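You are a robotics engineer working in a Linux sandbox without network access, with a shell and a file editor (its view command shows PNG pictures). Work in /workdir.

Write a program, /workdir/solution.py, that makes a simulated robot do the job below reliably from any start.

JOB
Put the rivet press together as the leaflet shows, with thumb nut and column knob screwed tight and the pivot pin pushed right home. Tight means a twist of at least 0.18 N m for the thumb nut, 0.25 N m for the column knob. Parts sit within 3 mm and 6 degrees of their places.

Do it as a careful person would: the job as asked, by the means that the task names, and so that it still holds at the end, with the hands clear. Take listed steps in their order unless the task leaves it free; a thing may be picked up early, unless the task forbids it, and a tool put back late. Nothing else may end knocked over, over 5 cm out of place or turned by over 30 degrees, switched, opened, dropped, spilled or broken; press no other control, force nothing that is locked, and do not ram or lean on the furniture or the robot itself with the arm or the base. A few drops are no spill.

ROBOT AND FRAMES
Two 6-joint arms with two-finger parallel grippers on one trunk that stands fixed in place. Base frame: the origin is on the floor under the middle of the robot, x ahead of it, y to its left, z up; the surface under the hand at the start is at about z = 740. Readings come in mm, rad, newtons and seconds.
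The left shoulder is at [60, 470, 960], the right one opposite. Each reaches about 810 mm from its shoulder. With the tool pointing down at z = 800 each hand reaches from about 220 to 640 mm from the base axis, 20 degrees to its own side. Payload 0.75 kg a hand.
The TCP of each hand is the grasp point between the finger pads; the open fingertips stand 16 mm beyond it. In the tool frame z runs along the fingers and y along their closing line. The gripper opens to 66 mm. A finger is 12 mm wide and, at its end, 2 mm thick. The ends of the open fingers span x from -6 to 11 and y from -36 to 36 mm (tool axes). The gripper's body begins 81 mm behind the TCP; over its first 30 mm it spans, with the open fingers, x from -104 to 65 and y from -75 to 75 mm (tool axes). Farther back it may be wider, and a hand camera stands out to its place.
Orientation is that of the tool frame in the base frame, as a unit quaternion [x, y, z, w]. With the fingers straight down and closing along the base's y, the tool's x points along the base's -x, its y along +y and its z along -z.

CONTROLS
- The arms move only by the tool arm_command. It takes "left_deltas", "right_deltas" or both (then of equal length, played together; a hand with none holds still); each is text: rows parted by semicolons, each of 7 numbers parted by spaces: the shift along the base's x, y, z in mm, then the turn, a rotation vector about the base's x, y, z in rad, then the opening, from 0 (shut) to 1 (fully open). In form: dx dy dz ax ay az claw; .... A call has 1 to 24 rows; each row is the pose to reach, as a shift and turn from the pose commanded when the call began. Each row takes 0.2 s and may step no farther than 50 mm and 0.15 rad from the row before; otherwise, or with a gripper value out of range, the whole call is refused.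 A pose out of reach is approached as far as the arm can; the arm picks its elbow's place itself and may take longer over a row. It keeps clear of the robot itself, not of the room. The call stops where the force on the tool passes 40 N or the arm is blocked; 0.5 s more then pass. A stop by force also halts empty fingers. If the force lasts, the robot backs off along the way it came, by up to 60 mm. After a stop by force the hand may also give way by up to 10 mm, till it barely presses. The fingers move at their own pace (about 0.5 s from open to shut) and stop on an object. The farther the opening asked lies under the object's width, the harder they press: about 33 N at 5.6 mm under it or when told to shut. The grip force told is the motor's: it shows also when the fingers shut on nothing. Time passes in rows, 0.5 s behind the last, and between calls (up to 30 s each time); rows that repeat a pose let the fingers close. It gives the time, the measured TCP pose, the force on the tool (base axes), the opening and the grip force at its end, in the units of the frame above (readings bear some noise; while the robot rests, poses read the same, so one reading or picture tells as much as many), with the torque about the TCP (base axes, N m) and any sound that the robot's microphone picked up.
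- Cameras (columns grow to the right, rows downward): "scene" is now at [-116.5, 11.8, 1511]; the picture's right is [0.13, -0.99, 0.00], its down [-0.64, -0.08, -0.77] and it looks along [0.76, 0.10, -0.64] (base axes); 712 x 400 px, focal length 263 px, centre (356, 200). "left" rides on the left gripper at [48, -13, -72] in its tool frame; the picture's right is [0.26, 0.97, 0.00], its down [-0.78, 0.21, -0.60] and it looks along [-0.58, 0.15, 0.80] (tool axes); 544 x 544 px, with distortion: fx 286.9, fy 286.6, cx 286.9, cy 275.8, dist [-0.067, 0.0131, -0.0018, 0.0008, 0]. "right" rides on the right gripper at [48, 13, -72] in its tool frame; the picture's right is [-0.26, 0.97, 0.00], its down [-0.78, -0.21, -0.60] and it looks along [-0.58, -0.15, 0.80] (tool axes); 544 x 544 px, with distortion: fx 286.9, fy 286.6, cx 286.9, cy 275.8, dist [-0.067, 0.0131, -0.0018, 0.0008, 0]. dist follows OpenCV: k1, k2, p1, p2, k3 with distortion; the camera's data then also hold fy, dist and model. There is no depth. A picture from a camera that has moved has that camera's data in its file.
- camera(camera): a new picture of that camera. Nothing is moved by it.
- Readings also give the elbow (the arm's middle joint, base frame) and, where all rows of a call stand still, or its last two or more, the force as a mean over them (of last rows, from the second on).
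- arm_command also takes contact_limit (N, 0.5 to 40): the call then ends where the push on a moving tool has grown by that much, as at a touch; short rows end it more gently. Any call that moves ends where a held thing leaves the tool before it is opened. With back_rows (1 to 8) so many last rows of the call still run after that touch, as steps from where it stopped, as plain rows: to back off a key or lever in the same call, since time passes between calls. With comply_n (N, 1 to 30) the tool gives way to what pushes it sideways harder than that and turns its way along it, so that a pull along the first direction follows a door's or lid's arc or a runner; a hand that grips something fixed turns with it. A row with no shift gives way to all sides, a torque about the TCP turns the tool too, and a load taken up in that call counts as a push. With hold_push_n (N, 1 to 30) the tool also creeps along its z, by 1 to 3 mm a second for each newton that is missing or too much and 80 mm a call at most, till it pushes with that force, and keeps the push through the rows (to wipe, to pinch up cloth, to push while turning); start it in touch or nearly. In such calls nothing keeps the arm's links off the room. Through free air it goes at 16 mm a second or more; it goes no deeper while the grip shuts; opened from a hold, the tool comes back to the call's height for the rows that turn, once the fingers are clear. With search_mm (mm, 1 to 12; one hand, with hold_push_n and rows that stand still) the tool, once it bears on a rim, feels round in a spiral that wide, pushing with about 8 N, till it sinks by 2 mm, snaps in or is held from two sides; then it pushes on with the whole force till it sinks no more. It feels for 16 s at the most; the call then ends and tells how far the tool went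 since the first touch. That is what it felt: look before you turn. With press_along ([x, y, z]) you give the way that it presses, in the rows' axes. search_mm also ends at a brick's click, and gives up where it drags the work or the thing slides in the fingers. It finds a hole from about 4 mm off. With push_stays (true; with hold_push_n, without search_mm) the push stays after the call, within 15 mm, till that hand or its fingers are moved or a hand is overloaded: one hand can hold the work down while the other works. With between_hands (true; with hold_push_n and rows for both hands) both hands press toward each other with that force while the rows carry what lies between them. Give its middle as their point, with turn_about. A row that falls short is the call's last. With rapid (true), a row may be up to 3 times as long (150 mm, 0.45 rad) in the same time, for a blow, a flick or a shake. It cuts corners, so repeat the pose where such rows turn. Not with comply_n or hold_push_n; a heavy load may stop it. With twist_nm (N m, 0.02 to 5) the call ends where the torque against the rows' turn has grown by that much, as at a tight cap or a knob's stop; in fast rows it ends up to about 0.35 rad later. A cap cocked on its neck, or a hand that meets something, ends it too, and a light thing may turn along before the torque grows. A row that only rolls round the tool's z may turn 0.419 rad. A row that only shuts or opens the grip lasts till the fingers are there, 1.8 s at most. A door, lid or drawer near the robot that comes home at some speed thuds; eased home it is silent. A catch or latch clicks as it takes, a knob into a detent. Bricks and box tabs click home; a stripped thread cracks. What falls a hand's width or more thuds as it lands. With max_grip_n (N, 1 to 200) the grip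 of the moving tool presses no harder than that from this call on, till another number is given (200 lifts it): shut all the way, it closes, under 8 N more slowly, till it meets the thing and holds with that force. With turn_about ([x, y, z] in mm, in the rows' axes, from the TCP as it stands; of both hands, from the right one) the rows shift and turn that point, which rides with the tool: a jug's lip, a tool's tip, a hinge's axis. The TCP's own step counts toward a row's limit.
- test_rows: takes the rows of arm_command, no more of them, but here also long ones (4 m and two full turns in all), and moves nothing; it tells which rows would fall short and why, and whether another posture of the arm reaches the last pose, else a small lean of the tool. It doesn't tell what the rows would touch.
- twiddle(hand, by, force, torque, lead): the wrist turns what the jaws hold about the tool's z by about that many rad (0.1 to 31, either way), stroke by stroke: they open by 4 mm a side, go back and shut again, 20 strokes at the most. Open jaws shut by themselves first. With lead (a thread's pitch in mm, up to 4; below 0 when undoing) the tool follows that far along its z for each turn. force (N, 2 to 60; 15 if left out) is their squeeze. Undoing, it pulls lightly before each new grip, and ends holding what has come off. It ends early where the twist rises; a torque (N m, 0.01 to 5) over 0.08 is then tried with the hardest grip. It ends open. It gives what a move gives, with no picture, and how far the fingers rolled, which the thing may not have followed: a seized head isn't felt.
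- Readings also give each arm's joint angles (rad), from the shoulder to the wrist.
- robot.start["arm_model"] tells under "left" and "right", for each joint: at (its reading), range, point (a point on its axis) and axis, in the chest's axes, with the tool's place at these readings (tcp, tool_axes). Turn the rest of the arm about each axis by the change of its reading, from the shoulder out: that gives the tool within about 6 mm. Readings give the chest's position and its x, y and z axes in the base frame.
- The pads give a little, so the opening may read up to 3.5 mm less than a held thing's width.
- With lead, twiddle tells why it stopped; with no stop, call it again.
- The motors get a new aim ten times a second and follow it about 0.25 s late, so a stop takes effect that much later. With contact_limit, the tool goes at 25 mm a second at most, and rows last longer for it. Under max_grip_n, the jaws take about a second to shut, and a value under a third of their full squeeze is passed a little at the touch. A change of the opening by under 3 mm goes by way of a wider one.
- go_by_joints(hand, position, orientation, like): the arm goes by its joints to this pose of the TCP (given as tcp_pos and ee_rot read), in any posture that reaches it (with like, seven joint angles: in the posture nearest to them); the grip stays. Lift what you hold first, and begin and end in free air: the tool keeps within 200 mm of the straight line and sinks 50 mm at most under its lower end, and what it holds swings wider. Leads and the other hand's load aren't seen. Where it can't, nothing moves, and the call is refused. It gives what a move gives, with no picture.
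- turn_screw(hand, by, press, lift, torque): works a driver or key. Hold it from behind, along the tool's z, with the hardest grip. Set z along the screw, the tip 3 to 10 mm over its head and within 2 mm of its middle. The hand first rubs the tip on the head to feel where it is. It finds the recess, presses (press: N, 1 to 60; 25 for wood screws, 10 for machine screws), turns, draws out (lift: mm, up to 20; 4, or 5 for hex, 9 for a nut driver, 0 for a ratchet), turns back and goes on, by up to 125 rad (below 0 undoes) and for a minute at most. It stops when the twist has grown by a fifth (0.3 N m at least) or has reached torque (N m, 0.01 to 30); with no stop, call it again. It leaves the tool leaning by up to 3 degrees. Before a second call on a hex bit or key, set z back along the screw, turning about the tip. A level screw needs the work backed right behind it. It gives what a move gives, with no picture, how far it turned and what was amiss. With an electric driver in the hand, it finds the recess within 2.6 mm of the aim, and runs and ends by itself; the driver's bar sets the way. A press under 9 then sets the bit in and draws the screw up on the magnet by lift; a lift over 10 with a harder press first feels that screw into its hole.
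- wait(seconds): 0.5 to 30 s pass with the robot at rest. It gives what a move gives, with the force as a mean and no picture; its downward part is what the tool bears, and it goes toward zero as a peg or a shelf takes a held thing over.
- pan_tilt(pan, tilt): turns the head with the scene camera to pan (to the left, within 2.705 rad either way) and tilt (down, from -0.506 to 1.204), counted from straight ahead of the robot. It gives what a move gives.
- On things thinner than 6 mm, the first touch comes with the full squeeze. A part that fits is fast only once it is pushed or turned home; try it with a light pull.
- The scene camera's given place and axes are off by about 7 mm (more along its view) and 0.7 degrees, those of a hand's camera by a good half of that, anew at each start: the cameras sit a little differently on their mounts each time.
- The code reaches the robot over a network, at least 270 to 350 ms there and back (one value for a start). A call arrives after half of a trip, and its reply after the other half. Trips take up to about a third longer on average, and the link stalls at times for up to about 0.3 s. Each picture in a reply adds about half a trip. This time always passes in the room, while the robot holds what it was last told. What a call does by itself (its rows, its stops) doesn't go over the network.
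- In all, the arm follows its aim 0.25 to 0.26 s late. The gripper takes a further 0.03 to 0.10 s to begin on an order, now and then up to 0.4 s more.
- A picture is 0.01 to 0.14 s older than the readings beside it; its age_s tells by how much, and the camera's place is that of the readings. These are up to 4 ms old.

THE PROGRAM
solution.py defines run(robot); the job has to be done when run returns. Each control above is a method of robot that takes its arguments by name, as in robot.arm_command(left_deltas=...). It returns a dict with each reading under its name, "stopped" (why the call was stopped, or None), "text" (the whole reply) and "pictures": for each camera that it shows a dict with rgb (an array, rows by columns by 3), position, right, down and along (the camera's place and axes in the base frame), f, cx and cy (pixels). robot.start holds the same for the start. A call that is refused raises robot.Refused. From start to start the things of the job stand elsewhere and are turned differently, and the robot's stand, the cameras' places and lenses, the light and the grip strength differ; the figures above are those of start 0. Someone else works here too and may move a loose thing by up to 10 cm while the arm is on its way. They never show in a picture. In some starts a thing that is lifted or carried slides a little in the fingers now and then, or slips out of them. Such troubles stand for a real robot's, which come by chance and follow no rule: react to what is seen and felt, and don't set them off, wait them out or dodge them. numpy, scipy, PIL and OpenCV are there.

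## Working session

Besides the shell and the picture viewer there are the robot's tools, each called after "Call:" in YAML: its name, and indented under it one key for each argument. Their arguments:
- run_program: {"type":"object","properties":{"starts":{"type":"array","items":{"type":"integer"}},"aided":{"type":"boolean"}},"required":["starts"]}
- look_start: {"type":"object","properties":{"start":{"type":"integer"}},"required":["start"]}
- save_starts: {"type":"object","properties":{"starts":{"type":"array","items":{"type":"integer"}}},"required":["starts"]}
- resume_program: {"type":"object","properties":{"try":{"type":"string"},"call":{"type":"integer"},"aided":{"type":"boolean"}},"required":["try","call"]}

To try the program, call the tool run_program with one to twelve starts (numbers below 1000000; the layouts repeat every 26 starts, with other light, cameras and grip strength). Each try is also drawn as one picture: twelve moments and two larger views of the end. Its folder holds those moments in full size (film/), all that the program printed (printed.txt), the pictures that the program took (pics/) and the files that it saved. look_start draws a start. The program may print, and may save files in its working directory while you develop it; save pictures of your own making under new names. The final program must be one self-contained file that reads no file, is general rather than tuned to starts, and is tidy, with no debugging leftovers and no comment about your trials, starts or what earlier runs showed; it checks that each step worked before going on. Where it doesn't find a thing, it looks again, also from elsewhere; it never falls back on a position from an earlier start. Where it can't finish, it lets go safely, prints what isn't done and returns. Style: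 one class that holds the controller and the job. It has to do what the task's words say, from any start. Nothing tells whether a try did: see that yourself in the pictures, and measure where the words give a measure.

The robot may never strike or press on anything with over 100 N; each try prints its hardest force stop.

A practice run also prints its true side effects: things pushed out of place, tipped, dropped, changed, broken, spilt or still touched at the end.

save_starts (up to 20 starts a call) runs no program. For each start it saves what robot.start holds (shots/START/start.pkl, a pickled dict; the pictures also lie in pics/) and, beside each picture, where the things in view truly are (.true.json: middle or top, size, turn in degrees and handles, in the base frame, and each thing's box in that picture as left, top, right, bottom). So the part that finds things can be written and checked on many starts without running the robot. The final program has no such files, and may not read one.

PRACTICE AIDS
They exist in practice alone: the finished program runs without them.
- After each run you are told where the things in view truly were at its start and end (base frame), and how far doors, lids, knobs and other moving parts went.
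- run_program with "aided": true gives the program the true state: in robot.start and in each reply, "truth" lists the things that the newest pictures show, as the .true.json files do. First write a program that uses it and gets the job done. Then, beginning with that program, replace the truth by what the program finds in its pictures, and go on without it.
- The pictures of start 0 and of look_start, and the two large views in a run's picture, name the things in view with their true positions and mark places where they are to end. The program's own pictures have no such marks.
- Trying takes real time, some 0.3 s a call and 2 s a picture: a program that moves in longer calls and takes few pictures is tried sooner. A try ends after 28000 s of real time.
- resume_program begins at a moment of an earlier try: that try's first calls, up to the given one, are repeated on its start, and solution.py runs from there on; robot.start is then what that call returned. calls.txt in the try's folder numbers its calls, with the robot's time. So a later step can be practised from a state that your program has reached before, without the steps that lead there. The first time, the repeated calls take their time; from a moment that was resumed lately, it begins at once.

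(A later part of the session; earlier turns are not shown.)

```bash
cd /workdir; grep -E "SETBACK|END|Error|LIMIT|UNLOAD|SEEK|NOT SEATED" runs/045_*/out.txt | sed 's/runs.045_start//; s/.out.txt//' | cut -c1-210; cat runs/045_*/sounds.txt 2>/dev/null | cut -c1-200 | head -30
```

```text
52: 170   372 NOT SEATED die [282.4 55.3 -17.5 | -3.3 0.9 104.0] [551.0, 183.0] z[749.0, 777.0] y-145.0 t0
52: 172   385 SETBACK the die is not where it should be @ ['advance', 'install', 'pick', 'take_hold', 'sighted']
52: 205   464 NOT SEATED die [234.2 157.1 -5.1 | -9.9 116.5 -102.7] [508.0, 269.0] z[748.0, 772.0] y-158.0 t91
52: 419   883 SETBACK it does not go in @ ['advance', 'install', 'mount', 'insert']
52: 422   892 UNLOAD die 67.2
52: 434   916 NOT SEATED die [53.1 231.5 -17.4 | 113.1 -44.3 117.0] [334.0, 349.0] z[738.0, 764.0] y-119.0 t91
52: 466   972 NOT SEATED guide [98.1 57.6 -8.2 | -74.7 -51.7 -73.9] [412.0, 189.0] z[738.0, 772.0] y169.0 t90
52: 473   989 SETBACK the fingers missed the guide @ ['advance', 'install', 'pick', 'take_hold']
52: 476   999 NOT SEATED guide [98.9 57.5 -8.9 | -75.1 -51.7 -73.4] [411.0, 187.0] z[738.0, 772.0] y169.0 t90
52: 495  1035 NOT SEATED guide [-34.8 -176.8 -9.5 | -34.1 -83.7 -12.8] [264.0, -51.0] z[740.0, 768.0] y-120.0 t90
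52: 514  1073 NOT SEATED guide [-57.1 -253.1 -9.2 | -93.7 -39.6 -81.7] [264.0, -122.0] z[740.0, 768.0] y149.0 t90
52: 535  1117 NOT SEATED guide [26.6 231.8 -23.8 | 0.1 0.2 -16.4] [336.0, 348.0] z[740.0, 772.0] y-120.0 t0
52: 566  1169 NOT SEATED thumb nut [221.6 273.4 -22.8 | -0.6 0.4 100.9] [523.0, 348.0] z[749.0, 785.0] y-97.0 t0
52: 643  1340 NOT SEATED spacer [336.4 204.9 -5.5 | -89.8 -27.2 44.8] [681.0, 329.0] z[740.0, 776.0] y10.0 t90
52: 690  1431 NOT SEATED head [121.1 -207.2 -79.0 | -11.0 -1.0 -7.9] [443.0, -82.0] z[740.0, 843.0] y-112.0 t11
52: 691  1437 SETBACK there is no clear way for the left hand @ ['advance', 'install', 'pick', 'take_hold', 'travel']
52: 693  1448 NOT SEATED head [121.1 -207.2 -79.0 | -11.0 -1.0 -7.9] [443.0, -82.0] z[740.0, 843.0] y-112.0 t11
52: 767  1589 NOT SEATED knob [186.3 183.5 -111.4 | 0.4 0.4 105.0] [557.0, 286.0] z[749.0, 779.0] y172.0 t0
52: 838  1745 NOT SEATED spring [442.8 -336.4 -119.5 | -0.6 2.8 104.8] [715.0, -203.0] z[740.0, 767.0] y-27.0 t0
52: 873  1815 NOT SEATED ram [337.9 -485.1 -68.5 | -0.6 0.4 103.9] [611.0, -353.0] z[740.0, 830.0] y-24.0 t0
52: 916  1902 NOT SEATED lever [298.9 -426.3 -143.0 | 0.2 -0.7 17.6] [539.0, -287.0] z[749.0, 822.0] y-87.0 t0
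52: 937  1948 NOT SEATED lever [47.7 -211.8 -153.3 | -2.0 -2.5 103.2] [287.0, -78.0] z[713.0, 817.0] y1.0 t11
52: 975  2024 NOT SEATED pin [154.0 -320.5 -138.8 | 15.3 150.7 5.2] [469.0, -205.0] z[756.0, 774.0] y-179.0 t90
52:1033  2126 END ['die', 'guide', 'thumb nut', 'spacer', 'head', 'knob', 'spring', 'ram', 'lever', 'pin'] cpu 201 real 3141
53: 157   346 NOT SEATED die [179.1 230.9 -18.3 | -0.9 -1.4 109.9] [450.0, 354.0] z[749.0, 777.0] y-60.0 t0
53: 187   402 NOT SEATED guide [74.9 317.9 -19.9 | -4.1 -4.3 116.7] [384.0, 425.0] z[740.0, 781.0] y5.0 t5
53: 220   465 NOT SEATED thumb nut [218.7 238.5 -23.7 | 1.3 0.5 110.4] [517.0, 307.0] z[749.0, 785.0] y77.0 t0
53: 302   641 NOT SEATED spacer [24.0 128.5 -23.1 | 0.3 -0.5 18.5] [394.0, 213.0] z[740.0, 804.0] y-93.0 t0
53: 393   807 NOT SEATED head [85.0 -208.7 -69.4 | -84.2 -58.6 86.5] [363.0, -103.0] z[740.0, 776.0] y-179.0 t90
53: 414   853 NOT SEATED head [-55.7 -180.8 -86.9 | 0.7 -0.2 81.5] [265.0, -75.0] z[740.0, 827.0] y-30.0 t0
53: 449   919 NOT SEATED knob [294.2 258.0 -103.9 | -58.8 74.4 -50.4] [678.0, 343.0] z[731.0, 785.0] y95.0 t90
53: 469   960 NOT SEATED knob [-41.3 -156.7 -105.9 | 95.0 -46.2 137.4] [343.0, -78.0] z[728.0, 788.0] y74.0 t75
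53: 491  1005 NOT SEATED knob [-105.7 -135.7 -120.1 | 0.1 0.1 -173.4] [266.0, -49.0] z[740.0, 770.0] y-60.0 t0
53: 557  1153 NOT SEATED spring [69.4 198.5 -119.4 | -0.9 6.9 173.2] [342.0, 323.0] z[740.0, 767.0] y-13.0 t0
53: 589  1214 NOT SEATED ram [360.4 -507.5 -70.7 | 0.8 1.9 109.9] [633.0, -380.0] z[740.0, 830.0] y-123.0 t0
53: 646  1334 NOT SEATED lever [301.7 -384.8 -144.2 | 0.8 -0.7 22.6] [543.0, -245.0] z[749.0, 822.0] y-90.0 t0
53: 667  1382 NOT SEATED lever [49.3 -213.7 -152.3 | 0.9 -1.1 111.4] [292.0, -78.0] z[713.0, 817.0] y-1.0 t11
53: 675  1404 SETBACK the lever has slipped out @ ['advance', 'install', 'pick', 'check_load']
53: 714  1490 NOT SEATED lever [48.5 -207.1 -162.9 | 7.9 -10.3 111.4] [292.0, -73.0] z[713.0, 817.0] y-1.0 t11
53: 746  1567 NOT SEATED pin [163.7 -265.0 -139.1 | 34.7 174.6 -1.1] [478.0, -159.0] z[756.0, 774.0] y2.0 t90
53: 818  1710 END ['die', 'guide', 'thumb nut', 'spacer', 'head', 'knob', 'spring', 'ram', 'lever', 'pin'] cpu 199 real 2639
54:  96   238 NOT SEATED die [220.8 204.3 -17.3 | -1.0 -0.2 73.1] [493.0, 76.0] z[749.0, 777.0] y78.0 t0
54: 126   300 NOT SEATED guide [102.8 370.7 -17.3 | -8.2 -5.0 110.1] [413.0, 253.0] z[740.0, 786.0] y37.0 t8
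54: 163   377 NOT SEATED thumb nut [181.4 315.6 -23.0 | 0.1 0.3 73.2] [508.0, 159.0] z[749.0, 785.0] y-170.0 t0
54: 183   417 NOT SEATED thumb nut [-30.4 201.6 -31.0 | 0.4 -0.6 103.8] [299.0, 43.0] z[740.0, 776.0] y160.0 t0
54: 253   563 NOT SEATED spacer [192.4 234.3 -14.1 | 0.4 -0.9 -116.8] [564.0, 135.0] z[749.0, 813.0] y79.0 t0
54: 297   643 NOT SEATED head [222.3 -123.0 -78.3 | -0.0 -0.2 -16.5] [545.0, -235.0] z[749.0, 836.0] y-90.0 t0
54: 332   712 NOT SEATED knob [291.8 221.9 -119.9 | 0.7 0.5 73.9] [664.0, 123.0] z[740.0, 770.0] y120.0 t0
54: 352   754 NOT SEATED knob [-78.7 146.1 -120.6 | 0.6 0.3 -166.3] [294.0, 46.0] z[740.0, 770.0] y1.0 t0
54: 432   935 NOT SEATED spring [403.7 -114.0 -119.1 | -2.1 -0.5 74.0] [676.0, -240.0] z[740.0, 767.0] y166.0 t0
54: 463   994 NOT SEATED ram [159.8 -59.7 -69.2 | -0.2 0.0 77.5] [433.0, -187.0] z[740.0, 830.0] y3.0 t0
54: 546  1147 NOT SEATED lever [303.4 -262.3 -142.7 | -0.7 -1.3 -15.1] [543.0, -395.0] z[749.0, 822.0] y-90.0 t0
54: 581  1215 NOT SEATED pin [175.5 -187.7 -138.1 | 22.6 -171.6 -1.9] [478.0, -309.0] z[756.0, 774.0] y167.0 t90
54: 637  1311 END ['die', 'guide', 'thumb nut', 'spacer', 'head', 'knob', 'spring', 'ram', 'lever', 'pin'] cpu 129 real 2246
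55:  98   232 SETBACK the foot is not where it should be @ ['advance', 'bring_foot', 'drag', 'take_hold', 'sighted']
55: 164   411 SETBACK the fingers missed the foot @ ['advance', 'bring_foot', 'drag', 'take_hold']
55: 217   530 NOT SEATED die [117.5 245.3 -27.0 | 0.1 1.8 82.1] [397.0, 121.0] z[740.0, 768.0] y65.0 t0
55: 248   590 NOT SEATED guide [87.2 441.1 -24.2 | -0.6 -0.3 108.4] [402.0, 335.0] z[740.0, 772.0] y47.0 t0
55: 288   667 NOT SEATED thumb nut [169.2 272.4 -21.4 | -0.6 0.2 61.2] [507.0, 132.0] z[749.0, 785.0] y176.0 t0
55: 307   703 NOT SEATED thumb nut [-66.5 194.6 -32.6 | -0.5 0.0 46.4] [273.0, 54.0] z[740.0, 776.0] y100.0 t0
55: 381   858 NOT SEATED spacer [333.0 335.7 -20.2 | -1.1 -2.8 139.9] [700.0, 259.0] z[740.0, 804.0] y-13.0 t0
55: 424   930 NOT SEATED head [280.3 -101.6 -78.0 | -0.1 0.0 -33.5] [604.0, -200.0] z[749.0, 836.0] y-95.0 t0
55: 464  1006 NOT SEATED knob [289.1 210.7 -104.4 | -72.2 48.9 -97.8] [673.0, 134.0] z[732.0, 784.0] y-137.0 t75
55: 485  1046 NOT SEATED knob [-41.9 193.6 -105.7 | 73.2 -25.1 46.7] [332.0, 102.0] z[732.0, 784.0] y54.0 t75
55: 505  1088 NOT SEATED knob [-23.3 -319.4 -120.3 | -0.5 0.6 -73.3] [349.0, -394.0] z[740.0, 770.0] y-59.0 t0
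55: 586  1246 NOT SEATED spring [205.7 12.5 -118.9 | -0.2 0.2 64.2] [482.0, -113.0] z[740.0, 767.0] y-16.0 t0
55: 619  1316 NOT SEATED ram [45.2 -144.4 -69.1 | 1.0 0.4 -175.7] [324.0, -269.0] z[740.0, 830.0] y72.0 t0
55: 851  1745 SETBACK it does not go in @ ['advance', 'install', 'mount', 'insert']
55: 852  1750 UNLOAD ram 41.9
55: 863  1771 NOT SEATED ram [71.2 228.1 -68.6 | 0.5 -0.4 -174.4] [347.0, 103.0] z[740.0, 830.0] y64.0 t0
55: 901  1832 NOT SEATED lever [296.0 -218.7 -142.1 | -0.6 -0.6 -22.0] [543.0, -357.0] z[749.0, 822.0] y-87.0 t0
55: 937  1902 NOT SEATED pin [170.0 -158.9 -137.9 | 45.0 -173.1 -1.7] [473.0, -276.0] z[756.0, 774.0] y4.0 t90
55:1172  2334 SETBACK it does not go in @ ['advance', 'install', 'mount', 'insert']
55:1174  2341 UNLOAD pin 71.3
55:1187  2371 NOT SEATED pin [-11.4 167.5 -160.7 | -8.2 -76.0 -39.3] [278.0, 56.0] z[732.0, 762.0] y174.0 t82
55:1205  2405 NOT SEATED pin [70.7 180.2 -155.0 | 28.4 93.3 -66.8] [347.0, 79.0] z[733.0, 762.0] y146.0 t83
55:1440  2856 SETBACK it does not go in @ ['advance', 'install', 'mount', 'insert']
55:1443  2865 UNLOAD pin 69.5
55:1455  2892 NOT SEATED pin [-27.6 169.5 -159.8 | -24.7 103.6 -25.0] [272.0, 57.0] z[734.0, 760.0] y-72.0 t82
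55:1455  2892 SETBACK no grip brings it to its place @ ['advance', 'install', 'plan']
55:1455  2892 NOT SEATED pin [-27.6 169.5 -159.8 | -24.7 103.6 -25.0] [272.0, 57.0] z[734.0, 760.0] y-72.0 t82
55:1455  2892 SETBACK no grip brings it to its place @ ['advance', 'install', 'plan']
55:1455  2892 NOT SEATED pin [-27.6 169.5 -159.8 | -24.7 103.6 -25.0] [272.0, 57.0] z[734.0, 760.0] y-72.0 t82
55:1455  2892 SETBACK no grip brings it to its place @ ['advance', 'install', 'plan']
55:1455  2892 NOT SEATED pin [-27.6 169.5 -159.8 | -24.7 103.6 -25.0] [272.0, 57.0] z[734.0, 760.0] y-72.0 t82
55:1455  2892 SETBACK no grip brings it to its place @ ['advance', 'install', 'plan']
55:1455  2892 NOT SEATED pin [-27.6 169.5 -159.8 | -24.7 103.6 -25.0] [272.0, 57.0] z[734.0, 760.0] y-72.0 t82
55:1455  2892 SETBACK no grip brings it to its place @ ['advance', 'install', 'plan']
55:1455  2892 NOT SEATED pin [-27.6 169.5 -159.8 | -24.7 103.6 -25.0] [272.0, 57.0] z[734.0, 760.0] y-72.0 t82
55:1455  2892 SETBACK no grip brings it to its place @ ['advance', 'install', 'plan']
55:1455  2892 NOT SEATED pin [-27.6 169.5 -159.8 | -24.7 103.6 -25.0] [272.0, 57.0] z[734.0, 760.0] y-72.0 t82
55:1455  2892 SETBACK no grip brings it to its place @ ['advance', 'install', 'plan']
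55:1455  2892 NOT SEATED pin [-27.6 169.5 -159.8 | -24.7 103.6 -25.0] [272.0, 57.0] z[734.0, 760.0] y-72.0 t82
55:1455  2892 SETBACK no grip brings it to its place @ ['advance', 'install', 'plan']
55:1455  2892 NOT SEATED pin [-27.6 169.5 -159.8 | -24.7 103.6 -25.0] [272.0, 57.0] z[734.0, 760.0] y-72.0 t82
55:1455  2892 SETBACK no grip brings it to its place @ ['advance', 'install', 'plan']
55:1455  2892 NOT SEATED pin [-27.6 169.5 -159.8 | -24.7 103.6 -25.0] [272.0, 57.0] z[734.0, 760.0] y-72.0 t82
55:1455  2892 SETBACK no grip brings it to its place @ ['advance', 'install', 'plan']
55:1455  2892 NOT SEATED pin [-27.6 169.5 -159.8 | -24.7 103.6 -25.0] [272.0, 57.0] z[734.0, 760.0] y-72.0 t82
55:1455  2892 SETBACK no grip brings it to its place @ ['advance', 'install', 'plan']
55:1455  2892 NOT SEATED pin [-27.6 169.5 -159.8 | -24.7 103.6 -25.0] [272.0, 57.0] z[734.0, 760.0] y-72.0 t82
55:1455  2892 SETBACK no grip brings it to its place @ ['advance', 'install', 'plan']
55:1455  2892 NOT SEATED pin [-27.6 169.5 -159.8 | -24.7 103.6 -25.0] [272.0, 57.0] z[734.0, 760.0] y-72.0 t82
55:1455  2892 SETBACK no grip brings it to its place @ ['advance', 'install', 'plan']
55:1455  2892 NOT SEATED pin [-27.6 169.5 -159.8 | -24.7 103.6 -25.0] [272.0, 57.0] z[734.0, 760.0] y-72.0 t82
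55:1455  2892 SETBACK no grip brings it to its place @ ['advance', 'install', 'plan']
55:1455  2892 NOT SEATED pin [-27.6 169.5 -159.8 | -24.7 103.6 -25.0] [272.0, 57.0] z[734.0, 760.0] y-72.0 t82
55:1455  2892 SETBACK no grip brings it to its place @ ['advance', 'install', 'plan']
55:1455  2892 NOT SEATED pin [-27.6 169.5 -159.8 | -24.7 103.6 -25.0] [272.0, 57.0] z[734.0, 760.0] y-72.0 t82
55:1455  2892 SETBACK no grip brings it to its place @ ['advance', 'install', 'plan']
55:1455  2892 NOT SEATED pin [-27.6 169.5 -159.8 | -24.7 103.6 -25.0] [272.0, 57.0] z[734.0, 760.0] y-72.0 t82
55:1455  2892 SETBACK no grip brings it to its place @ ['advance', 'install', 'plan']
55:1455  2892 END ['die', 'guide', 'thumb nut', 'spacer', 'head', 'knob', 'spring', 'ram', 'lever'] cpu 350 real 5388
56: 129   299 NOT SEATED die [289.8 228.9 -17.5 | 0.7 0.3 117.6] [560.0, 354.0] z[749.0, 777.0] y125.0 t0
56: 161   357 NOT SEATED guide [165.5 252.4 -23.9 | -0.1 0.1 23.8] [475.0, 360.0] z[740.0, 772.0] y-90.0 t0
56: 195   414 NOT SEATED thumb nut [340.9 293.1 -23.2 | -0.1 -0.0 126.5] [635.0, 362.0] z[749.0, 785.0] y168.0 t0
56: 272   576 NOT SEATED spacer [260.6 418.0 -15.2 | -0.1 -0.7 1.6] [626.0, 500.0] z[749.0, 813.0] y-113.0 t0
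56: 315   656 NOT SEATED head [358.6 34.9 -88.7 | 0.3 0.6 118.8] [677.0, 141.0] z[740.0, 827.0] y5.0 t0
56: 340   729 SETBACK the thumb nut has left its seat @ ['advance', 'install', 'mount', 'insert', 'line_up', 'review', 'check_press']
56: 342   738 UNLOAD head 26.6
56: 411   880 NOT SEATED head [22.0 268.5 -88.1 | -0.4 0.0 -96.2] [345.0, 373.0] z[740.0, 827.0] y151.0 t0
56: 449   949 NOT SEATED knob [296.7 188.3 -111.2 | 0.6 0.1 110.0] [667.0, 273.0] z[749.0, 779.0] y-85.0 t0
56: 469   986 NOT SEATED knob [154.5 60.0 -119.8 | 0.7 -0.6 173.0] [526.0, 145.0] z[740.0, 770.0] y-99.0 t0
56: 546  1139 NOT SEATED spring [374.9 -170.4 -110.4 | -1.5 0.7 114.2] [648.0, -41.0] z[749.0, 776.0] y-8.0 t0
56: 580  1206 NOT SEATED ram [121.7 -161.8 -68.1 | -0.5 0.3 106.2] [397.0, -34.0] z[740.0, 830.0] y82.0 t0
56: 625  1295 NOT SEATED lever [348.8 -339.8 -142.3 | -0.2 -1.0 23.7] [593.0, -195.0] z[749.0, 822.0] y-90.0 t0
56: 646  1335 NOT SEATED lever [55.9 -218.5 -154.3 | -1.6 -2.0 142.3] [302.0, -79.0] z[713.0, 817.0] y30.0 t11
56: 684  1410 NOT SEATED pin [210.4 -217.8 -137.2 | -35.5 -168.8 1.9] [528.0, -109.0] z[756.0, 774.0] y7.0 t90
56: 742  1505 END ['die', 'guide', 'spacer', 'thumb nut', 'head', 'knob', 'spring', 'ram', 'lever', 'pin'] cpu 147 real 2264
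57: 130   302 NOT SEATED die [410.7 198.2 -28.9 | 0.8 -1.6 114.6] [684.0, 323.0] z[740.0, 768.0] y-135.0 t0
57: 344   705 SETBACK it does not go in @ ['advance', 'install', 'mount', 'insert']
57: 345   709 UNLOAD die 49.7
57: 357   732 NOT SEATED die [68.2 146.8 -28.1 | -1.0 -0.2 -110.5] [345.0, 274.0] z[740.0, 768.0] y108.0 t0
57: 359   735 SETBACK the die is not where it should be @ ['advance', 'install', 'pick', 'take_hold', 'sighted']
57: 396   816 NOT SEATED die [99.2 215.0 -15.2 | -83.4 38.3 -0.4] [382.0, 354.0] z[735.0, 767.0] y156.0 t91
57: 446   907 NOT SEATED guide [210.9 257.1 -16.9 | -8.2 0.3 9.0] [525.0, 367.0] z[740.0, 787.0] y-106.0 t8
57: 477   965 NOT SEATED thumb nut [319.4 -65.0 -33.1 | -0.1 0.4 113.8] [616.0, 6.0] z[740.0, 776.0] y104.0 t0
57: 497  1006 NOT SEATED thumb nut [46.7 203.9 -30.3 | 0.3 -1.0 69.4] [347.0, 275.0] z[740.0, 776.0] y0.0 t0
57: 575  1162 NOT SEATED spacer [184.0 179.3 -14.8 | -1.0 0.4 168.5] [554.0, 262.0] z[749.0, 813.0] y-127.0 t0
57: 618  1245 NOT SEATED head [229.9 -271.3 -79.2 | 0.1 -0.1 21.9] [551.0, -165.0] z[749.0, 836.0] y-93.0 t0
57: 651  1308 NOT SEATED knob [254.3 13.3 -116.0 | 15.1 -21.2 113.1] [625.0, 90.0] z[736.0, 782.0] y23.0 t21
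57: 673  1353 NOT SEATED knob [-25.1 191.2 -118.3 | 0.4 -0.8 69.3] [348.0, 275.0] z[740.0, 770.0] y-66.0 t0
57: 746  1508 NOT SEATED spring [337.7 -443.2 -111.9 | -1.6 0.3 114.3] [610.0, -313.0] z[749.0, 776.0] y9.0 t0
57: 779  1572 NOT SEATED ram [126.0 -300.6 -69.6 | -0.4 0.3 112.1] [400.0, -171.0] z[740.0, 830.0] y-167.0 t0
57: 822  1648 NOT SEATED lever [306.6 -503.2 -144.2 | 0.1 -1.0 25.4] [549.0, -360.0] z[749.0, 822.0] y-89.0 t0
57: 841  1686 NOT SEATED lever [25.3 -211.5 -153.6 | -0.2 -1.6 83.4] [269.0, -72.0] z[713.0, 817.0] y-31.0 t11
57: 878  1755 NOT SEATED pin [165.3 -382.6 -139.8 | 35.6 171.2 1.3] [482.0, -275.0] z[756.0, 774.0] y21.0 t90
57: 903  1807 SETBACK the lever has left its seat @ ['advance', 'install', 'mount', 'insert', 'enter', 'review', 'check_press']
57: 904  1812 UNLOAD pin 38.8
57: 952  1909 NOT SEATED lever [-76.8 319.1 -113.1 | 11.2 50.9 -70.8] [247.0, 145.0] z[889.0, 964.0] y-116.0 t0
57: 952  1909 SETBACK no grip brings it to its place @ ['advance', 'install', 'plan']
57: 952  1909 NOT SEATED lever [-76.8 319.1 -113.1 | 11.2 50.9 -70.8] [247.0, 145.0] z[889.0, 964.0] y-116.0 t0
57: 952  1909 SETBACK no grip brings it to its place @ ['advance', 'install', 'plan']
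57: 952  1909 NOT SEATED lever [-76.8 319.1 -113.1 | 11.2 50.9 -70.8] [247.0, 145.0] z[889.0, 964.0] y-116.0 t0
57: 952  1909 SETBACK no grip brings it to its place @ ['advance', 'install', 'plan']
57: 952  1909 NOT SEATED lever [-76.8 319.1 -113.1 | 11.2 50.9 -70.8] [247.0, 145.0] z[889.0, 964.0] y-116.0 t0
57: 952  1909 SETBACK no grip brings it to its place @ ['advance', 'install', 'plan']
57: 952  1909 NOT SEATED lever [-76.8 319.1 -113.1 | 11.2 50.9 -70.8] [247.0, 145.0] z[889.0, 964.0] y-116.0 t0
57: 952  1909 SETBACK no grip brings it to its place @ ['advance', 'install', 'plan']
57: 952  1909 NOT SEATED lever [-76.8 319.1 -113.1 | 11.2 50.9 -70.8] [247.0, 145.0] z[889.0, 964.0] y-116.0 t0
57: 952  1909 SETBACK no grip brings it to its place @ ['advance', 'install', 'plan']
57: 952  1909 NOT SEATED lever [-76.8 319.1 -113.1 | 11.2 50.9 -70.8] [247.0, 145.0] z[889.0, 964.0] y-116.0 t0
57: 952  1909 SETBACK no grip brings it to its place @ ['advance', 'install', 'plan']
57: 952  1909 NOT SEATED lever [-76.8 319.1 -113.1 | 11.2 50.9 -70.8] [247.0, 145.0] z[889.0, 964.0] y-116.0 t0
57: 952  1909 SETBACK no grip brings it to its place @ ['advance', 'install', 'plan']
57: 952  1909 NOT SEATED lever [-76.8 319.1 -113.1 | 11.2 50.9 -70.8] [247.0, 145.0] z[889.0, 964.0] y-116.0 t0
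57: 952  1909 SETBACK no grip brings it to its place @ ['advance', 'install', 'plan']
57: 952  1909 NOT SEATED lever [-76.8 319.1 -113.1 | 11.2 50.9 -70.8] [247.0, 145.0] z[889.0, 964.0] y-116.0 t0
57: 952  1909 SETBACK no grip brings it to its place @ ['advance', 'install', 'plan']
57: 952  1909 NOT SEATED lever [-76.8 319.1 -113.1 | 11.2 50.9 -70.8] [247.0, 145.0] z[889.0, 964.0] y-116.0 t0
57: 952  1909 SETBACK no grip brings it to its place @ ['advance', 'install', 'plan']
57: 952  1909 NOT SEATED lever [-76.8 319.1 -113.1 | 11.2 50.9 -70.8] [247.0, 145.0] z[889.0, 964.0] y-116.0 t0
57: 952  1909 SETBACK no grip brings it to its place @ ['advance', 'install', 'plan']
57: 952  1909 NOT SEATED lever [-76.8 319.1 -113.1 | 11.2 50.9 -70.8] [247.0, 145.0] z[889.0, 964.0] y-116.0 t0
57: 952  1909 SETBACK no grip brings it to its place @ ['advance', 'install', 'plan']
57: 952  1909 NOT SEATED lever [-76.8 319.1 -113.1 | 11.2 50.9 -70.8] [247.0, 145.0] z[889.0, 964.0] y-116.0 t0
57: 952  1909 SETBACK no grip brings it to its place @ ['advance', 'install', 'plan']
57: 952  1909 NOT SEATED lever [-76.8 319.1 -113.1 | 11.2 50.9 -70.8] [247.0, 145.0] z[889.0, 964.0] y-116.0 t0
57: 952  1909 SETBACK no grip brings it to its place @ ['advance', 'install', 'plan']
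57: 952  1909 NOT SEATED lever [-76.8 319.1 -113.1 | 11.2 50.9 -70.8] [247.0, 145.0] z[889.0, 964.0] y-116.0 t0
57: 952  1909 SETBACK no grip brings it to its place @ ['advance', 'install', 'plan']
57: 952  1909 NOT SEATED lever [-76.8 319.1 -113.1 | 11.2 50.9 -70.8] [247.0, 145.0] z[889.0, 964.0] y-116.0 t0
57: 952  1909 SETBACK no grip brings it to its place @ ['advance', 'install', 'plan']
57: 952  1909 NOT SEATED lever [-76.8 319.1 -113.1 | 11.2 50.9 -70.8] [247.0, 145.0] z[889.0, 964.0] y-116.0 t0
57: 952  1909 SETBACK no grip brings it to its place @ ['advance', 'install', 'plan']
57: 952  1909 END ['die', 'guide', 'thumb nut', 'spacer', 'head', 'knob', 'spring', 'ram'] cpu 214 real 2814
58: 138   325 NOT SEATED die [15.8 -175.1 -28.6 | 2.9 2.8 117.0] [291.0, -45.0] z[740.0, 768.0] y-36.0 t0
58: 170   386 NOT SEATED guide [162.9 363.0 -16.1 | -0.6 -8.5 -168.7] [474.0, 483.0] z[740.0, 784.0] y89.0 t6
58: 205   453 NOT SEATED thumb nut [240.3 237.7 -21.5 | 0.4 0.1 102.8] [546.0, 316.0] z[749.0, 785.0] y-130.0 t0
58: 285   628 NOT SEATED spacer [289.5 119.5 -16.9 | -1.2 15.6 30.8] [671.0, 230.0] z[740.0, 811.0] y109.0 t16
58: 334   728 NOT SEATED head [225.8 -175.2 -78.7 | -0.0 0.1 -158.3] [550.0, -55.0] z[749.0, 836.0] y100.0 t0
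58: 356   782 NOT SEATED head [-31.2 -185.2 -87.6 | 0.5 -0.5 -48.2] [292.0, -68.0] z[740.0, 827.0] y-150.0 t0
58: 581  1214 SETBACK it does not go in @ ['advance', 'install', 'mount', 'insert']
58: 584  1224 UNLOAD head 22.2
58: 596  1245 NOT SEATED head [-7.2 213.2 -86.3 | 0.0 -0.2 -17.5] [316.0, 328.0] z[740.0, 827.0] y-120.0 t0
58: 631  1301 NOT SEATED knob [214.4 101.8 -110.0 | 0.1 -0.4 100.1] [588.0, 208.0] z[749.0, 779.0] y14.0 t0
58: 705  1471 NOT SEATED spring [307.3 -477.6 -118.2 | 1.1 -1.0 104.4] [582.0, -344.0] z[740.0, 767.0] y170.0 t0
58: 738  1540 NOT SEATED ram [260.4 -499.2 -69.9 | -1.2 0.1 100.2] [535.0, -364.0] z[740.0, 830.0] y-163.0 t0
58: 781  1627 NOT SEATED lever [302.2 -387.6 -143.5 | -0.2 -0.9 13.7] [543.0, -245.0] z[749.0, 822.0] y-90.0 t0
58: 802  1675 NOT SEATED lever [51.2 -209.1 -152.0 | -1.7 -0.7 102.4] [293.0, -75.0] z[713.0, 817.0] y0.0 t11
58: 837  1746 NOT SEATED pin [164.1 -278.1 -139.1 | -20.5 -171.5 0.2] [478.0, -159.0] z[756.0, 774.0] y3.0 t90
58: 894  1850 END ['die', 'guide', 'thumb nut', 'spacer', 'head', 'knob', 'spring', 'ram', 'lever', 'pin'] cpu 169 real 2854
59: 165   366 NOT SEATED die [46.0 -146.9 -27.0 | -3.9 -0.8 -161.7] [325.0, -270.0] z[740.0, 768.0] y-84.0 t0
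59: 197   424 NOT SEATED guide [239.5 309.0 -14.2 | 0.2 -0.4 170.8] [556.0, 191.0] z[749.0, 781.0] y91.0 t0
59: 219   471 NOT SEATED guide [53.5 144.6 -24.2 | -0.9 0.3 49.4] [371.0, 27.0] z[740.0, 772.0] y-30.0 t0
59: 251   528 NOT SEATED thumb nut [285.7 177.3 -31.1 | 0.2 -0.2 74.9] [613.0, 19.0] z[740.0, 776.0] y-74.0 t0
59: 272   571 NOT SEATED thumb nut [44.1 186.0 -31.6 | -0.0 0.6 -130.5] [372.0, 26.0] z[740.0, 776.0] y-160.0 t0
59: 354   743 NOT SEATED spacer [241.5 372.8 -13.5 | -0.9 -1.0 176.7] [619.0, 266.0] z[749.0, 813.0] y8.0 t0
59: 401   836 NOT SEATED head [251.2 -92.2 -78.7 | -0.4 -0.2 -14.8] [579.0, -206.0] z[749.0, 836.0] y-94.0 t0
59: 435   896 NOT SEATED knob [263.6 240.7 -111.0 | -0.1 -0.6 74.6] [642.0, 134.0] z[749.0, 779.0] y79.0 t0
59: 454   933 NOT SEATED knob [-6.0 131.4 -120.8 | 0.3 -0.5 64.5] [374.0, 24.0] z[740.0, 770.0] y7.0 t0
59: 462   953 SETBACK the knob has slipped out @ ['advance', 'install', 'pick', 'check_load']
59: 537  1146 NOT SEATED knob [3.6 107.2 -120.6 | 0.3 -0.2 79.6] [384.0, 1.0] z[740.0, 770.0] y134.0 t0
59: 609  1314 NOT SEATED spring [354.8 -180.7 -108.3 | -6.4 -5.3 96.6] [629.0, -304.0] z[749.0, 776.0] y161.0 t0
59: 642  1385 NOT SEATED ram [19.4 180.1 -68.2 | -0.4 0.0 79.5] [296.0, 54.0] z[740.0, 830.0] y-21.0 t0
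59: 698  1485 NOT SEATED lever [292.7 -267.0 -142.2 | -1.1 -0.7 -10.3] [537.0, -395.0] z[749.0, 822.0] y-90.0 t0
59: 731  1544 NOT SEATED pin [161.5 -187.4 -136.4 | -16.1 173.6 3.3] [472.0, -309.0] z[756.0, 774.0] y170.0 t90
59: 791  1651 END ['die', 'guide', 'thumb nut', 'spacer', 'head', 'knob', 'spring', 'ram', 'lever', 'pin'] cpu 198 real 2566
60: 144   319 NOT SEATED die [185.3 467.2 -27.4 | -0.6 -1.9 87.3] [458.0, 339.0] z[740.0, 768.0] y145.0 t0
60: 350   700 SETBACK it does not go in @ ['advance', 'install', 'mount', 'insert']
60: 351   705 UNLOAD die 29.3
60: 363   733 NOT SEATED die [196.5 525.7 -28.0 | 1.3 -0.9 82.0] [470.0, 402.0] z[740.0, 768.0] y3.0 t0
60: 394   789 NOT SEATED guide [130.9 347.9 -13.3 | 6.5 -12.3 -60.0] [443.0, 228.0] z[739.0, 793.0] y-141.0 t13
60: 428   856 NOT SEATED thumb nut [185.3 185.7 -31.4 | 0.3 -0.3 77.8] [510.0, 26.0] z[740.0, 776.0] y134.0 t0
60: 447   890 NOT SEATED thumb nut [-52.6 160.3 -30.8 | -0.3 0.4 -113.1] [273.0, 0.0] z[740.0, 776.0] y79.0 t0
60: 523  1054 NOT SEATED spacer [206.6 442.2 -5.8 | -89.9 14.2 -27.5] [597.0, 359.0] z[740.0, 776.0] y63.0 t90
60: 574  1152 NOT SEATED head [-32.4 -205.2 -86.6 | -0.1 0.7 21.5] [297.0, -322.0] z[740.0, 827.0] y-60.0 t0
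60: 609  1217 NOT SEATED knob [211.0 137.7 -121.1 | 0.7 0.0 72.0] [590.0, 27.0] z[740.0, 770.0] y89.0 t0
60: 628  1255 NOT SEATED knob [-108.3 108.6 -118.8 | 0.6 -0.6 37.1] [272.0, -3.0] z[740.0, 770.0] y-6.0 t0
60: 696  1404 NOT SEATED spring [20.0 176.5 -119.8 | -1.0 0.8 -132.5] [296.0, 51.0] z[740.0, 767.0] y74.0 t0
60: 728  1466 NOT SEATED ram [216.7 -126.1 -60.5 | 0.0 -0.0 79.6] [492.0, -249.0] z[749.0, 839.0] y130.0 t0
60: 772  1551 NOT SEATED lever [291.3 -278.7 -143.3 | -0.6 -0.7 -10.3] [534.0, -404.0] z[749.0, 822.0] y-93.0 t0
60: 809  1624 NOT SEATED pin [165.1 -191.3 -138.0 | 5.5 -167.1 -3.1] [474.0, -314.0] z[756.0, 774.0] y164.0 t90
60: 869  1734 END ['die', 'guide', 'thumb nut', 'spacer', 'head', 'knob', 'spring', 'ram', 'lever', 'pin'] cpu 143 real 2647
61: 256   546 NOT SEATED die [266.4 -19.0 -17.4 | -1.2 2.0 114.2] [528.0, 136.0] z[749.0, 777.0] y-122.0 t0
61: 287   607 NOT SEATED guide [-27.2 -238.8 -25.3 | -1.4 1.6 85.4] [276.0, -102.0] z[740.0, 772.0] y-30.0 t0
61: 321   669 NOT SEATED thumb nut [276.6 134.1 -21.6 | -0.4 0.3 118.3] [560.0, 231.0] z[749.0, 785.0] y-15.0 t0
61: 396   835 NOT SEATED spacer [213.7 302.2 -21.4 | 2.6 -0.5 -140.0] [566.0, 411.0] z[740.0, 804.0] y104.0 t0
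61: 442   922 NOT SEATED head [57.6 -436.4 -87.6 | 0.1 -0.3 -36.0] [371.0, -302.0] z[740.0, 827.0] y-151.0 t0
61: 462   961 NOT SEATED head [-35.3 -128.9 -87.8 | 0.5 0.1 -34.5] [276.0, 2.0] z[740.0, 827.0] y-150.0 t0
61: 495  1020 NOT SEATED knob [257.5 17.7 -110.0 | 0.7 0.5 117.2] [614.0, 128.0] z[749.0, 779.0] y127.0 t0
61: 515  1061 NOT SEATED knob [-34.2 193.1 -119.3 | 0.2 -0.8 55.9] [321.0, 301.0] z[740.0, 770.0] y6.0 t0
61: 591  1226 NOT SEATED spring [349.1 -217.2 -118.2 | -2.1 -3.4 112.9] [612.0, -58.0] z[740.0, 767.0] y75.0 t0
61: 621  1280 NOT SEATED ram [405.5 -478.2 -66.6 | -1.3 0.4 116.1] [672.0, -318.0] z[740.0, 830.0] y137.0 t0
61: 863  1756 SETBACK it does not go in @ ['advance', 'install', 'mount', 'insert']
61: 865  1765 UNLOAD ram 66.3
61: 878  1796 NOT SEATED ram [205.0 -164.1 -63.2 | 91.0 36.5 -86.5] [446.0, -41.0] z[729.0, 770.0] y-31.0 t85
61: 897  1831 NOT SEATED ram [8.7 -179.6 -69.9 | -0.9 -0.1 162.7] [275.0, -22.0] z[740.0, 830.0] y-106.0 t0
61: 981  1983 NOT SEATED lever [307.4 -517.2 -141.0 | -0.5 -0.7 25.0] [543.0, -345.0] z[749.0, 822.0] y-90.0 t0
61:1002  2026 NOT SEATED lever [91.7 -241.7 -150.6 | -1.0 -1.3 145.2] [328.0, -75.0] z[713.0, 817.0] y31.0 t11
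61:1013  2054 SETBACK stopped in row 8 (left hand): the held thing left the tool; the commanded pose is now the measured one @ ['advance', 'install', 'mount', 'hover', 'travel', 'expect_free']
61:1050  2138 NOT SEATED lever [79.6 -233.6 -163.5 | 14.4 -8.1 139.2] [318.0, -71.0] z[713.0, 817.0] y26.0 t11
61:1147  2324 NOT SEATED pin [169.6 -392.2 -137.6 | -38.6 -166.5 1.1] [478.0, -259.0] z[756.0, 774.0] y162.0 t90
61:1237  2498 END ['die', 'guide', 'thumb nut', 'spacer', 'head', 'knob', 'spring', 'ram', 'lever', 'pin'] cpu 237 real 4026
62:  85   215 NOT SEATED die [134.2 286.0 -26.6 | -1.2 -0.1 114.7] [408.0, 409.0] z[740.0, 768.0] y76.0 t0
62:  87   224 SETBACK the die is not where it should be @ ['advance', 'install', 'pick', 'take_hold', 'sighted']
62: 120   300 NOT SEATED die [115.1 345.8 -14.6 | -91.8 6.6 31.7] [387.0, 482.0] z[736.0, 767.0] y13.0 t91
62: 152   366 NOT SEATED guide [69.4 171.6 -23.6 | -0.4 -0.5 -35.7] [383.0, 278.0] z[740.0, 772.0] y-150.0 t0
62: 183   421 NOT SEATED thumb nut [214.6 183.2 -22.2 | 0.1 0.2 113.7] [512.0, 250.0] z[749.0, 785.0] y138.0 t0
62: 263   595 NOT SEATED spacer [96.1 380.3 -14.0 | -0.1 0.1 -110.3] [467.0, 459.0] z[749.0, 813.0] y-45.0 t0
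62: 307   676 NOT SEATED head [286.5 -20.1 -87.1 | 0.1 -0.1 103.2] [607.0, 81.0] z[740.0, 827.0] y-12.0 t0
62: 346   768 NOT SEATED knob [197.6 285.7 -110.7 | 0.7 0.5 115.0] [569.0, 365.0] z[749.0, 779.0] y52.0 t0
62: 414   916 NOT SEATED spring [270.8 -223.3 -109.9 | -1.3 1.4 114.5] [543.0, -99.0] z[749.0, 776.0] y127.0 t0
62: 445   975 NOT SEATED ram [224.7 -487.1 -68.1 | -0.7 0.5 114.3] [496.0, -362.0] z[740.0, 830.0] y-4.0 t0
62: 665  1400 SETBACK it does not go in @ ['advance', 'install', 'mount', 'insert']
62: 667  1408 UNLOAD ram 59.9
62: 680  1440 NOT SEATED ram [-10.1 -430.2 -69.1 | 0.9 -0.0 -154.3] [264.0, -300.0] z[740.0, 830.0] y77.0 t0
62: 925  1919 SETBACK it does not go in @ ['advance', 'install', 'mount', 'insert']
62: 927  1927 UNLOAD ram 69.7
62: 939  1954 NOT SEATED ram [17.3 -131.4 -63.1 | 75.7 48.1 -51.8] [293.0, -48.0] z[732.0, 768.0] y179.0 t85
62: 945  1967 SETBACK the fingers missed the ram @ ['advance', 'install', 'pick', 'take_hold']
62: 948  1976 NOT SEATED ram [16.9 -131.5 -62.9 | 75.4 48.3 -51.7] [293.0, -47.0] z[731.0, 768.0] y180.0 t86
62: 954  1988 SETBACK the fingers missed the ram @ ['advance', 'install', 'pick', 'take_hold']
62: 957  1997 NOT SEATED ram [16.3 -129.8 -64.0 | 74.4 48.6 -51.1] [292.0, -45.0] z[731.0, 768.0] y179.0 t86
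62:1194  2472 SETBACK it does not go in @ ['advance', 'install', 'mount', 'insert']
62:1196  2480 UNLOAD ram 78.9
62:1208  2508 NOT SEATED ram [38.1 -136.6 -63.5 | 89.7 29.1 -74.6] [291.0, -47.0] z[733.0, 767.0] y150.0 t85
62:1230  2555 SETBACK the ram is not where it should be @ ['advance', 'install', 'put_down', 'sighted']
62:1231  2558 LIMIT
62:1231  2558 END ['die', 'guide', 'thumb nut', 'spacer', 'head', 'knob', 'spring'] cpu 188 real 4479
63: 156   324 SETBACK the fingers missed the foot @ ['advance', 'bring_foot', 'drag', 'take_hold']
63: 166   350 SETBACK the fingers missed the foot @ ['advance', 'bring_foot', 'drag', 'take_hold']
63: 176   377 SETBACK the fingers missed the foot @ ['advance', 'bring_foot', 'drag', 'take_hold']
63: 185   401 SETBACK the fingers missed the foot @ ['advance', 'bring_foot', 'drag', 'take_hold']
63: 194   426 SETBACK the fingers missed the foot @ ['advance', 'bring_foot', 'drag', 'take_hold']
63: 205   453 SETBACK the fingers missed the foot @ ['advance', 'bring_foot', 'drag', 'take_hold']
63: 215   480 SETBACK the fingers missed the foot @ ['advance', 'bring_foot', 'drag', 'take_hold']
63: 216   481 LIMIT
63: 216   481 END [] cpu 98 real 739
```

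```bash
cd /workdir && grep -E "PINTEST" runs/045_start5[2346]/out.txt | sed 's/runs.045_start//; s/.out.txt//' | cut -c1-230; for s in 52 53 54 55 56 57 58 59 60 61 62; do echo "== $s $(grep -m1 -o 'squeeze [0-9.]*' runs/045_start$s/out.txt)"; grep -E "roll \{'twist_nm': 0\.[2-4]" runs/045_start$s/out.txt | cut -c1-100; done
```

```text
52:1008  2091 PINTEST pull 3 right joints allow a turn about the tool's z of: [4.014, -1.92] | stops so far: 1, the hardest at 40 N [304.0, 110.0] z[890.0, 915.0] y165.0 t90 [321.0, 115.0] z[827.0, 915.0] y-105.0 t1
52:1011  2094 PINTEST back -7 right joints allow a turn about the tool's z of: [4.014, -1.92] | stops so far: 1, the hardest at 40 N [305.0, 114.0] z[891.0, 915.0] y167.0 t90 [321.0, 115.0] z[827.0, 915.0] y-105.0 t1
52:1014  2098 PINTEST push -10 right joints allow a turn about the tool's z of: [4.014, -1.92] | stops so far: 1, the hardest at 40 N [306.0, 115.0] z[891.0, 915.0] y166.0 t90 [321.0, 116.0] z[827.0, 915.0] y-105.0 t0
52:1017  2101 PINTEST push -13 right joints allow a turn about the tool's z of: [4.014, -1.92] | stops so far: 1, the hardest at 40 N [306.0, 115.0] z[891.0, 915.0] y165.0 t90 [322.0, 116.0] z[827.0, 915.0] y-105.0 t0
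52:1020  2104 PINTEST pull 3 right joints allow a turn about the tool's z of: [4.014, -1.92] | stops so far: 1, the hardest at 40 N [305.0, 113.0] z[890.0, 914.0] y165.0 t90 [321.0, 115.0] z[827.0, 915.0] y-105.0 t1
52:1023  2107 PINTEST back -7 right joints allow a turn about the tool's z of: [4.014, -1.92] | stops so far: 1, the hardest at 40 N [305.0, 115.0] z[890.0, 915.0] y165.0 t91 [321.0, 116.0] z[827.0, 915.0] y-105.0 t0
53: 793  1673 PINTEST pull 3 right joints allow a turn about the tool's z of: [2.094, -4.014] [303.0, 104.0] z[890.0, 916.0] y-25.0 t89 [321.0, 106.0] z[827.0, 915.0] y-113.0 t1
53: 796  1676 PINTEST back -7 right joints allow a turn about the tool's z of: [2.094, -3.84] [304.0, 106.0] z[890.0, 916.0] y-26.0 t89 [321.0, 107.0] z[827.0, 915.0] y-113.0 t0
53: 799  1679 PINTEST push -10 right joints allow a turn about the tool's z of: [2.094, -3.84] [305.0, 108.0] z[890.0, 916.0] y-26.0 t88 [321.0, 107.0] z[827.0, 915.0] y-113.0 t0
53: 802  1682 PINTEST push -13 right joints allow a turn about the tool's z of: [2.094, -3.84] [305.0, 108.0] z[890.0, 916.0] y-26.0 t89 [321.0, 107.0] z[827.0, 915.0] y-114.0 t0
53: 805  1684 PINTEST pull 3 right joints allow a turn about the tool's z of: [2.094, -3.84] [304.0, 106.0] z[889.0, 916.0] y-26.0 t89 [321.0, 106.0] z[827.0, 915.0] y-113.0 t1
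53: 808  1688 PINTEST back -7 right joints allow a turn about the tool's z of: [2.094, -3.84] [305.0, 107.0] z[890.0, 916.0] y-26.0 t89 [321.0, 107.0] z[827.0, 915.0] y-113.0 t0
54: 612  1274 PINTEST pull 3 right joints allow a turn about the tool's z of: [4.363, -1.571] [310.0, -123.0] z[890.0, 915.0] y-164.0 t89 [323.0, -112.0] z[827.0, 915.0] y-75.0 t0
54: 615  1277 PINTEST back -7 right joints allow a turn about the tool's z of: [4.363, -1.571] [309.0, -120.0] z[891.0, 916.0] y-166.0 t90 [323.0, -111.0] z[827.0, 915.0] y-76.0 t0
54: 618  1281 PINTEST push -10 right joints allow a turn about the tool's z of: [4.363, -1.571] [309.0, -120.0] z[890.0, 916.0] y-167.0 t91 [323.0, -111.0] z[828.0, 915.0] y-76.0 t0
54: 621  1284 PINTEST push -13 right joints allow a turn about the tool's z of: [4.538, -1.571] [309.0, -120.0] z[890.0, 916.0] y-168.0 t92 [323.0, -111.0] z[828.0, 915.0] y-76.0 t0
54: 624  1287 PINTEST pull 3 right joints allow a turn about the tool's z of: [4.538, -1.571] [310.0, -124.0] z[890.0, 916.0] y-168.0 t91 [323.0, -112.0] z[827.0, 915.0] y-76.0 t0
54: 627  1290 PINTEST back -7 right joints allow a turn about the tool's z of: [4.538, -1.571] [309.0, -120.0] z[890.0, 916.0] y-169.0 t92 [323.0, -111.0] z[827.0, 915.0] y-76.0 t0
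56: 718  1474 PINTEST pull 3 right joints allow a turn about the tool's z of: [4.189, -1.745] [307.0, 108.0] z[890.0, 916.0] y158.0 t89 [323.0, 107.0] z[827.0, 915.0] y-114.0 t0
56: 721  1477 PINTEST back -7 right joints allow a turn about the tool's z of: [4.189, -1.745] [307.0, 109.0] z[891.0, 916.0] y157.0 t90 [323.0, 107.0] z[827.0, 915.0] y-115.0 t0
56: 724  1480 PINTEST push -10 right joints allow a turn about the tool's z of: [4.189, -1.745] [307.0, 109.0] z[891.0, 916.0] y157.0 t90 [323.0, 108.0] z[828.0, 915.0] y-115.0 t0
56: 727  1482 PINTEST push -13 right joints allow a turn about the tool's z of: [4.189, -1.745] [307.0, 109.0] z[890.0, 915.0] y157.0 t90 [323.0, 108.0] z[827.0, 915.0] y-115.0 t0
56: 730  1485 PINTEST pull 3 right joints allow a turn about the tool's z of: [4.189, -1.745] [306.0, 108.0] z[890.0, 915.0] y157.0 t90 [323.0, 107.0] z[827.0, 915.0] y-114.0 t0
56: 733  1488 PINTEST back -7 right joints allow a turn about the tool's z of: [4.189, -1.745] [307.0, 109.0] z[891.0, 916.0] y157.0 t90 [323.0, 107.0] z[827.0, 915.0] y-115.0 t0
== 52 squeeze 23.9
 639  1336   roll {'twist_nm': 0.27} twist -0.06 gap 25.6 q6 0.26
 834  1740   roll {'twist_nm': 0.375} twist -0.11 gap 35.8 q6 0.58
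== 53 squeeze 30.5
 298   637   roll {'twist_nm': 0.27} twist -0.08 gap 25.1 q6 0.58
 553  1149   roll {'twist_nm': 0.375} twist -0.12 gap 35.7 q6 0.17
== 54 squeeze 33.0
 249   559   roll {'twist_nm': 0.27} twist -0.07 gap 25.5 q6 0.13
 428   931   roll {'twist_nm': 0.375} twist -0.23 gap 35.9 q6 0.69
== 55 squeeze 24.0
 377   854   roll {'twist_nm': 0.27} twist -0.23 gap 25.3 q6 0.32
 582  1242   roll {'twist_nm': 0.375} twist -0.34 gap 35.9 q6 0.45
== 56 squeeze 30.2
 268   572   roll {'twist_nm': 0.27} twist -0.07 gap 25.3 q6 0.33
 407   876   roll {'twist_nm': 0.27} twist -0.08 gap 25.2 q6 0.22
 542  1135   roll {'twist_nm': 0.375} twist -0.10 gap 35.6 q6 0.29
== 57 squeeze 32.9
 571  1158   roll {'twist_nm': 0.27} twist -0.15 gap 25.1 q6 0.59
 742  1504   roll {'twist_nm': 0.375} twist -0.09 gap 35.8 q6 0.47
== 58 squeeze 24.9
 281   624   roll {'twist_nm': 0.27} twist -0.14 gap 25.3 q6 0.07
 701  1467   roll {'twist_nm': 0.375} twist -0.05 gap 36.4 q6 0.17
== 59 squeeze 28.0
 350   739   roll {'twist_nm': 0.27} twist -0.15 gap 25.2 q6 0.53
 605  1310   roll {'twist_nm': 0.375} twist -0.25 gap 35.5 q6 0.35
== 60 squeeze 33.3
 519  1049   roll {'twist_nm': 0.27} twist -0.11 gap 25.1 q6 0.30
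 692  1401   roll {'twist_nm': 0.375} twist -0.18 gap 36.7 q6 0.31
== 61 squeeze 23.2
 392   831   roll {'twist_nm': 0.27} twist -0.05 gap 25.5 q6 0.44
 587  1222   roll {'twist_nm': 0.375} twist -0.37 gap 35.6 q6 0.39
== 62 squeeze 33.2
 259   591   roll {'twist_nm': 0.27} twist -0.20 gap 24.9 q6 0.26
 410   912   roll {'twist_nm': 0.375} twist -0.41 gap 35.6 q6 0.08
```

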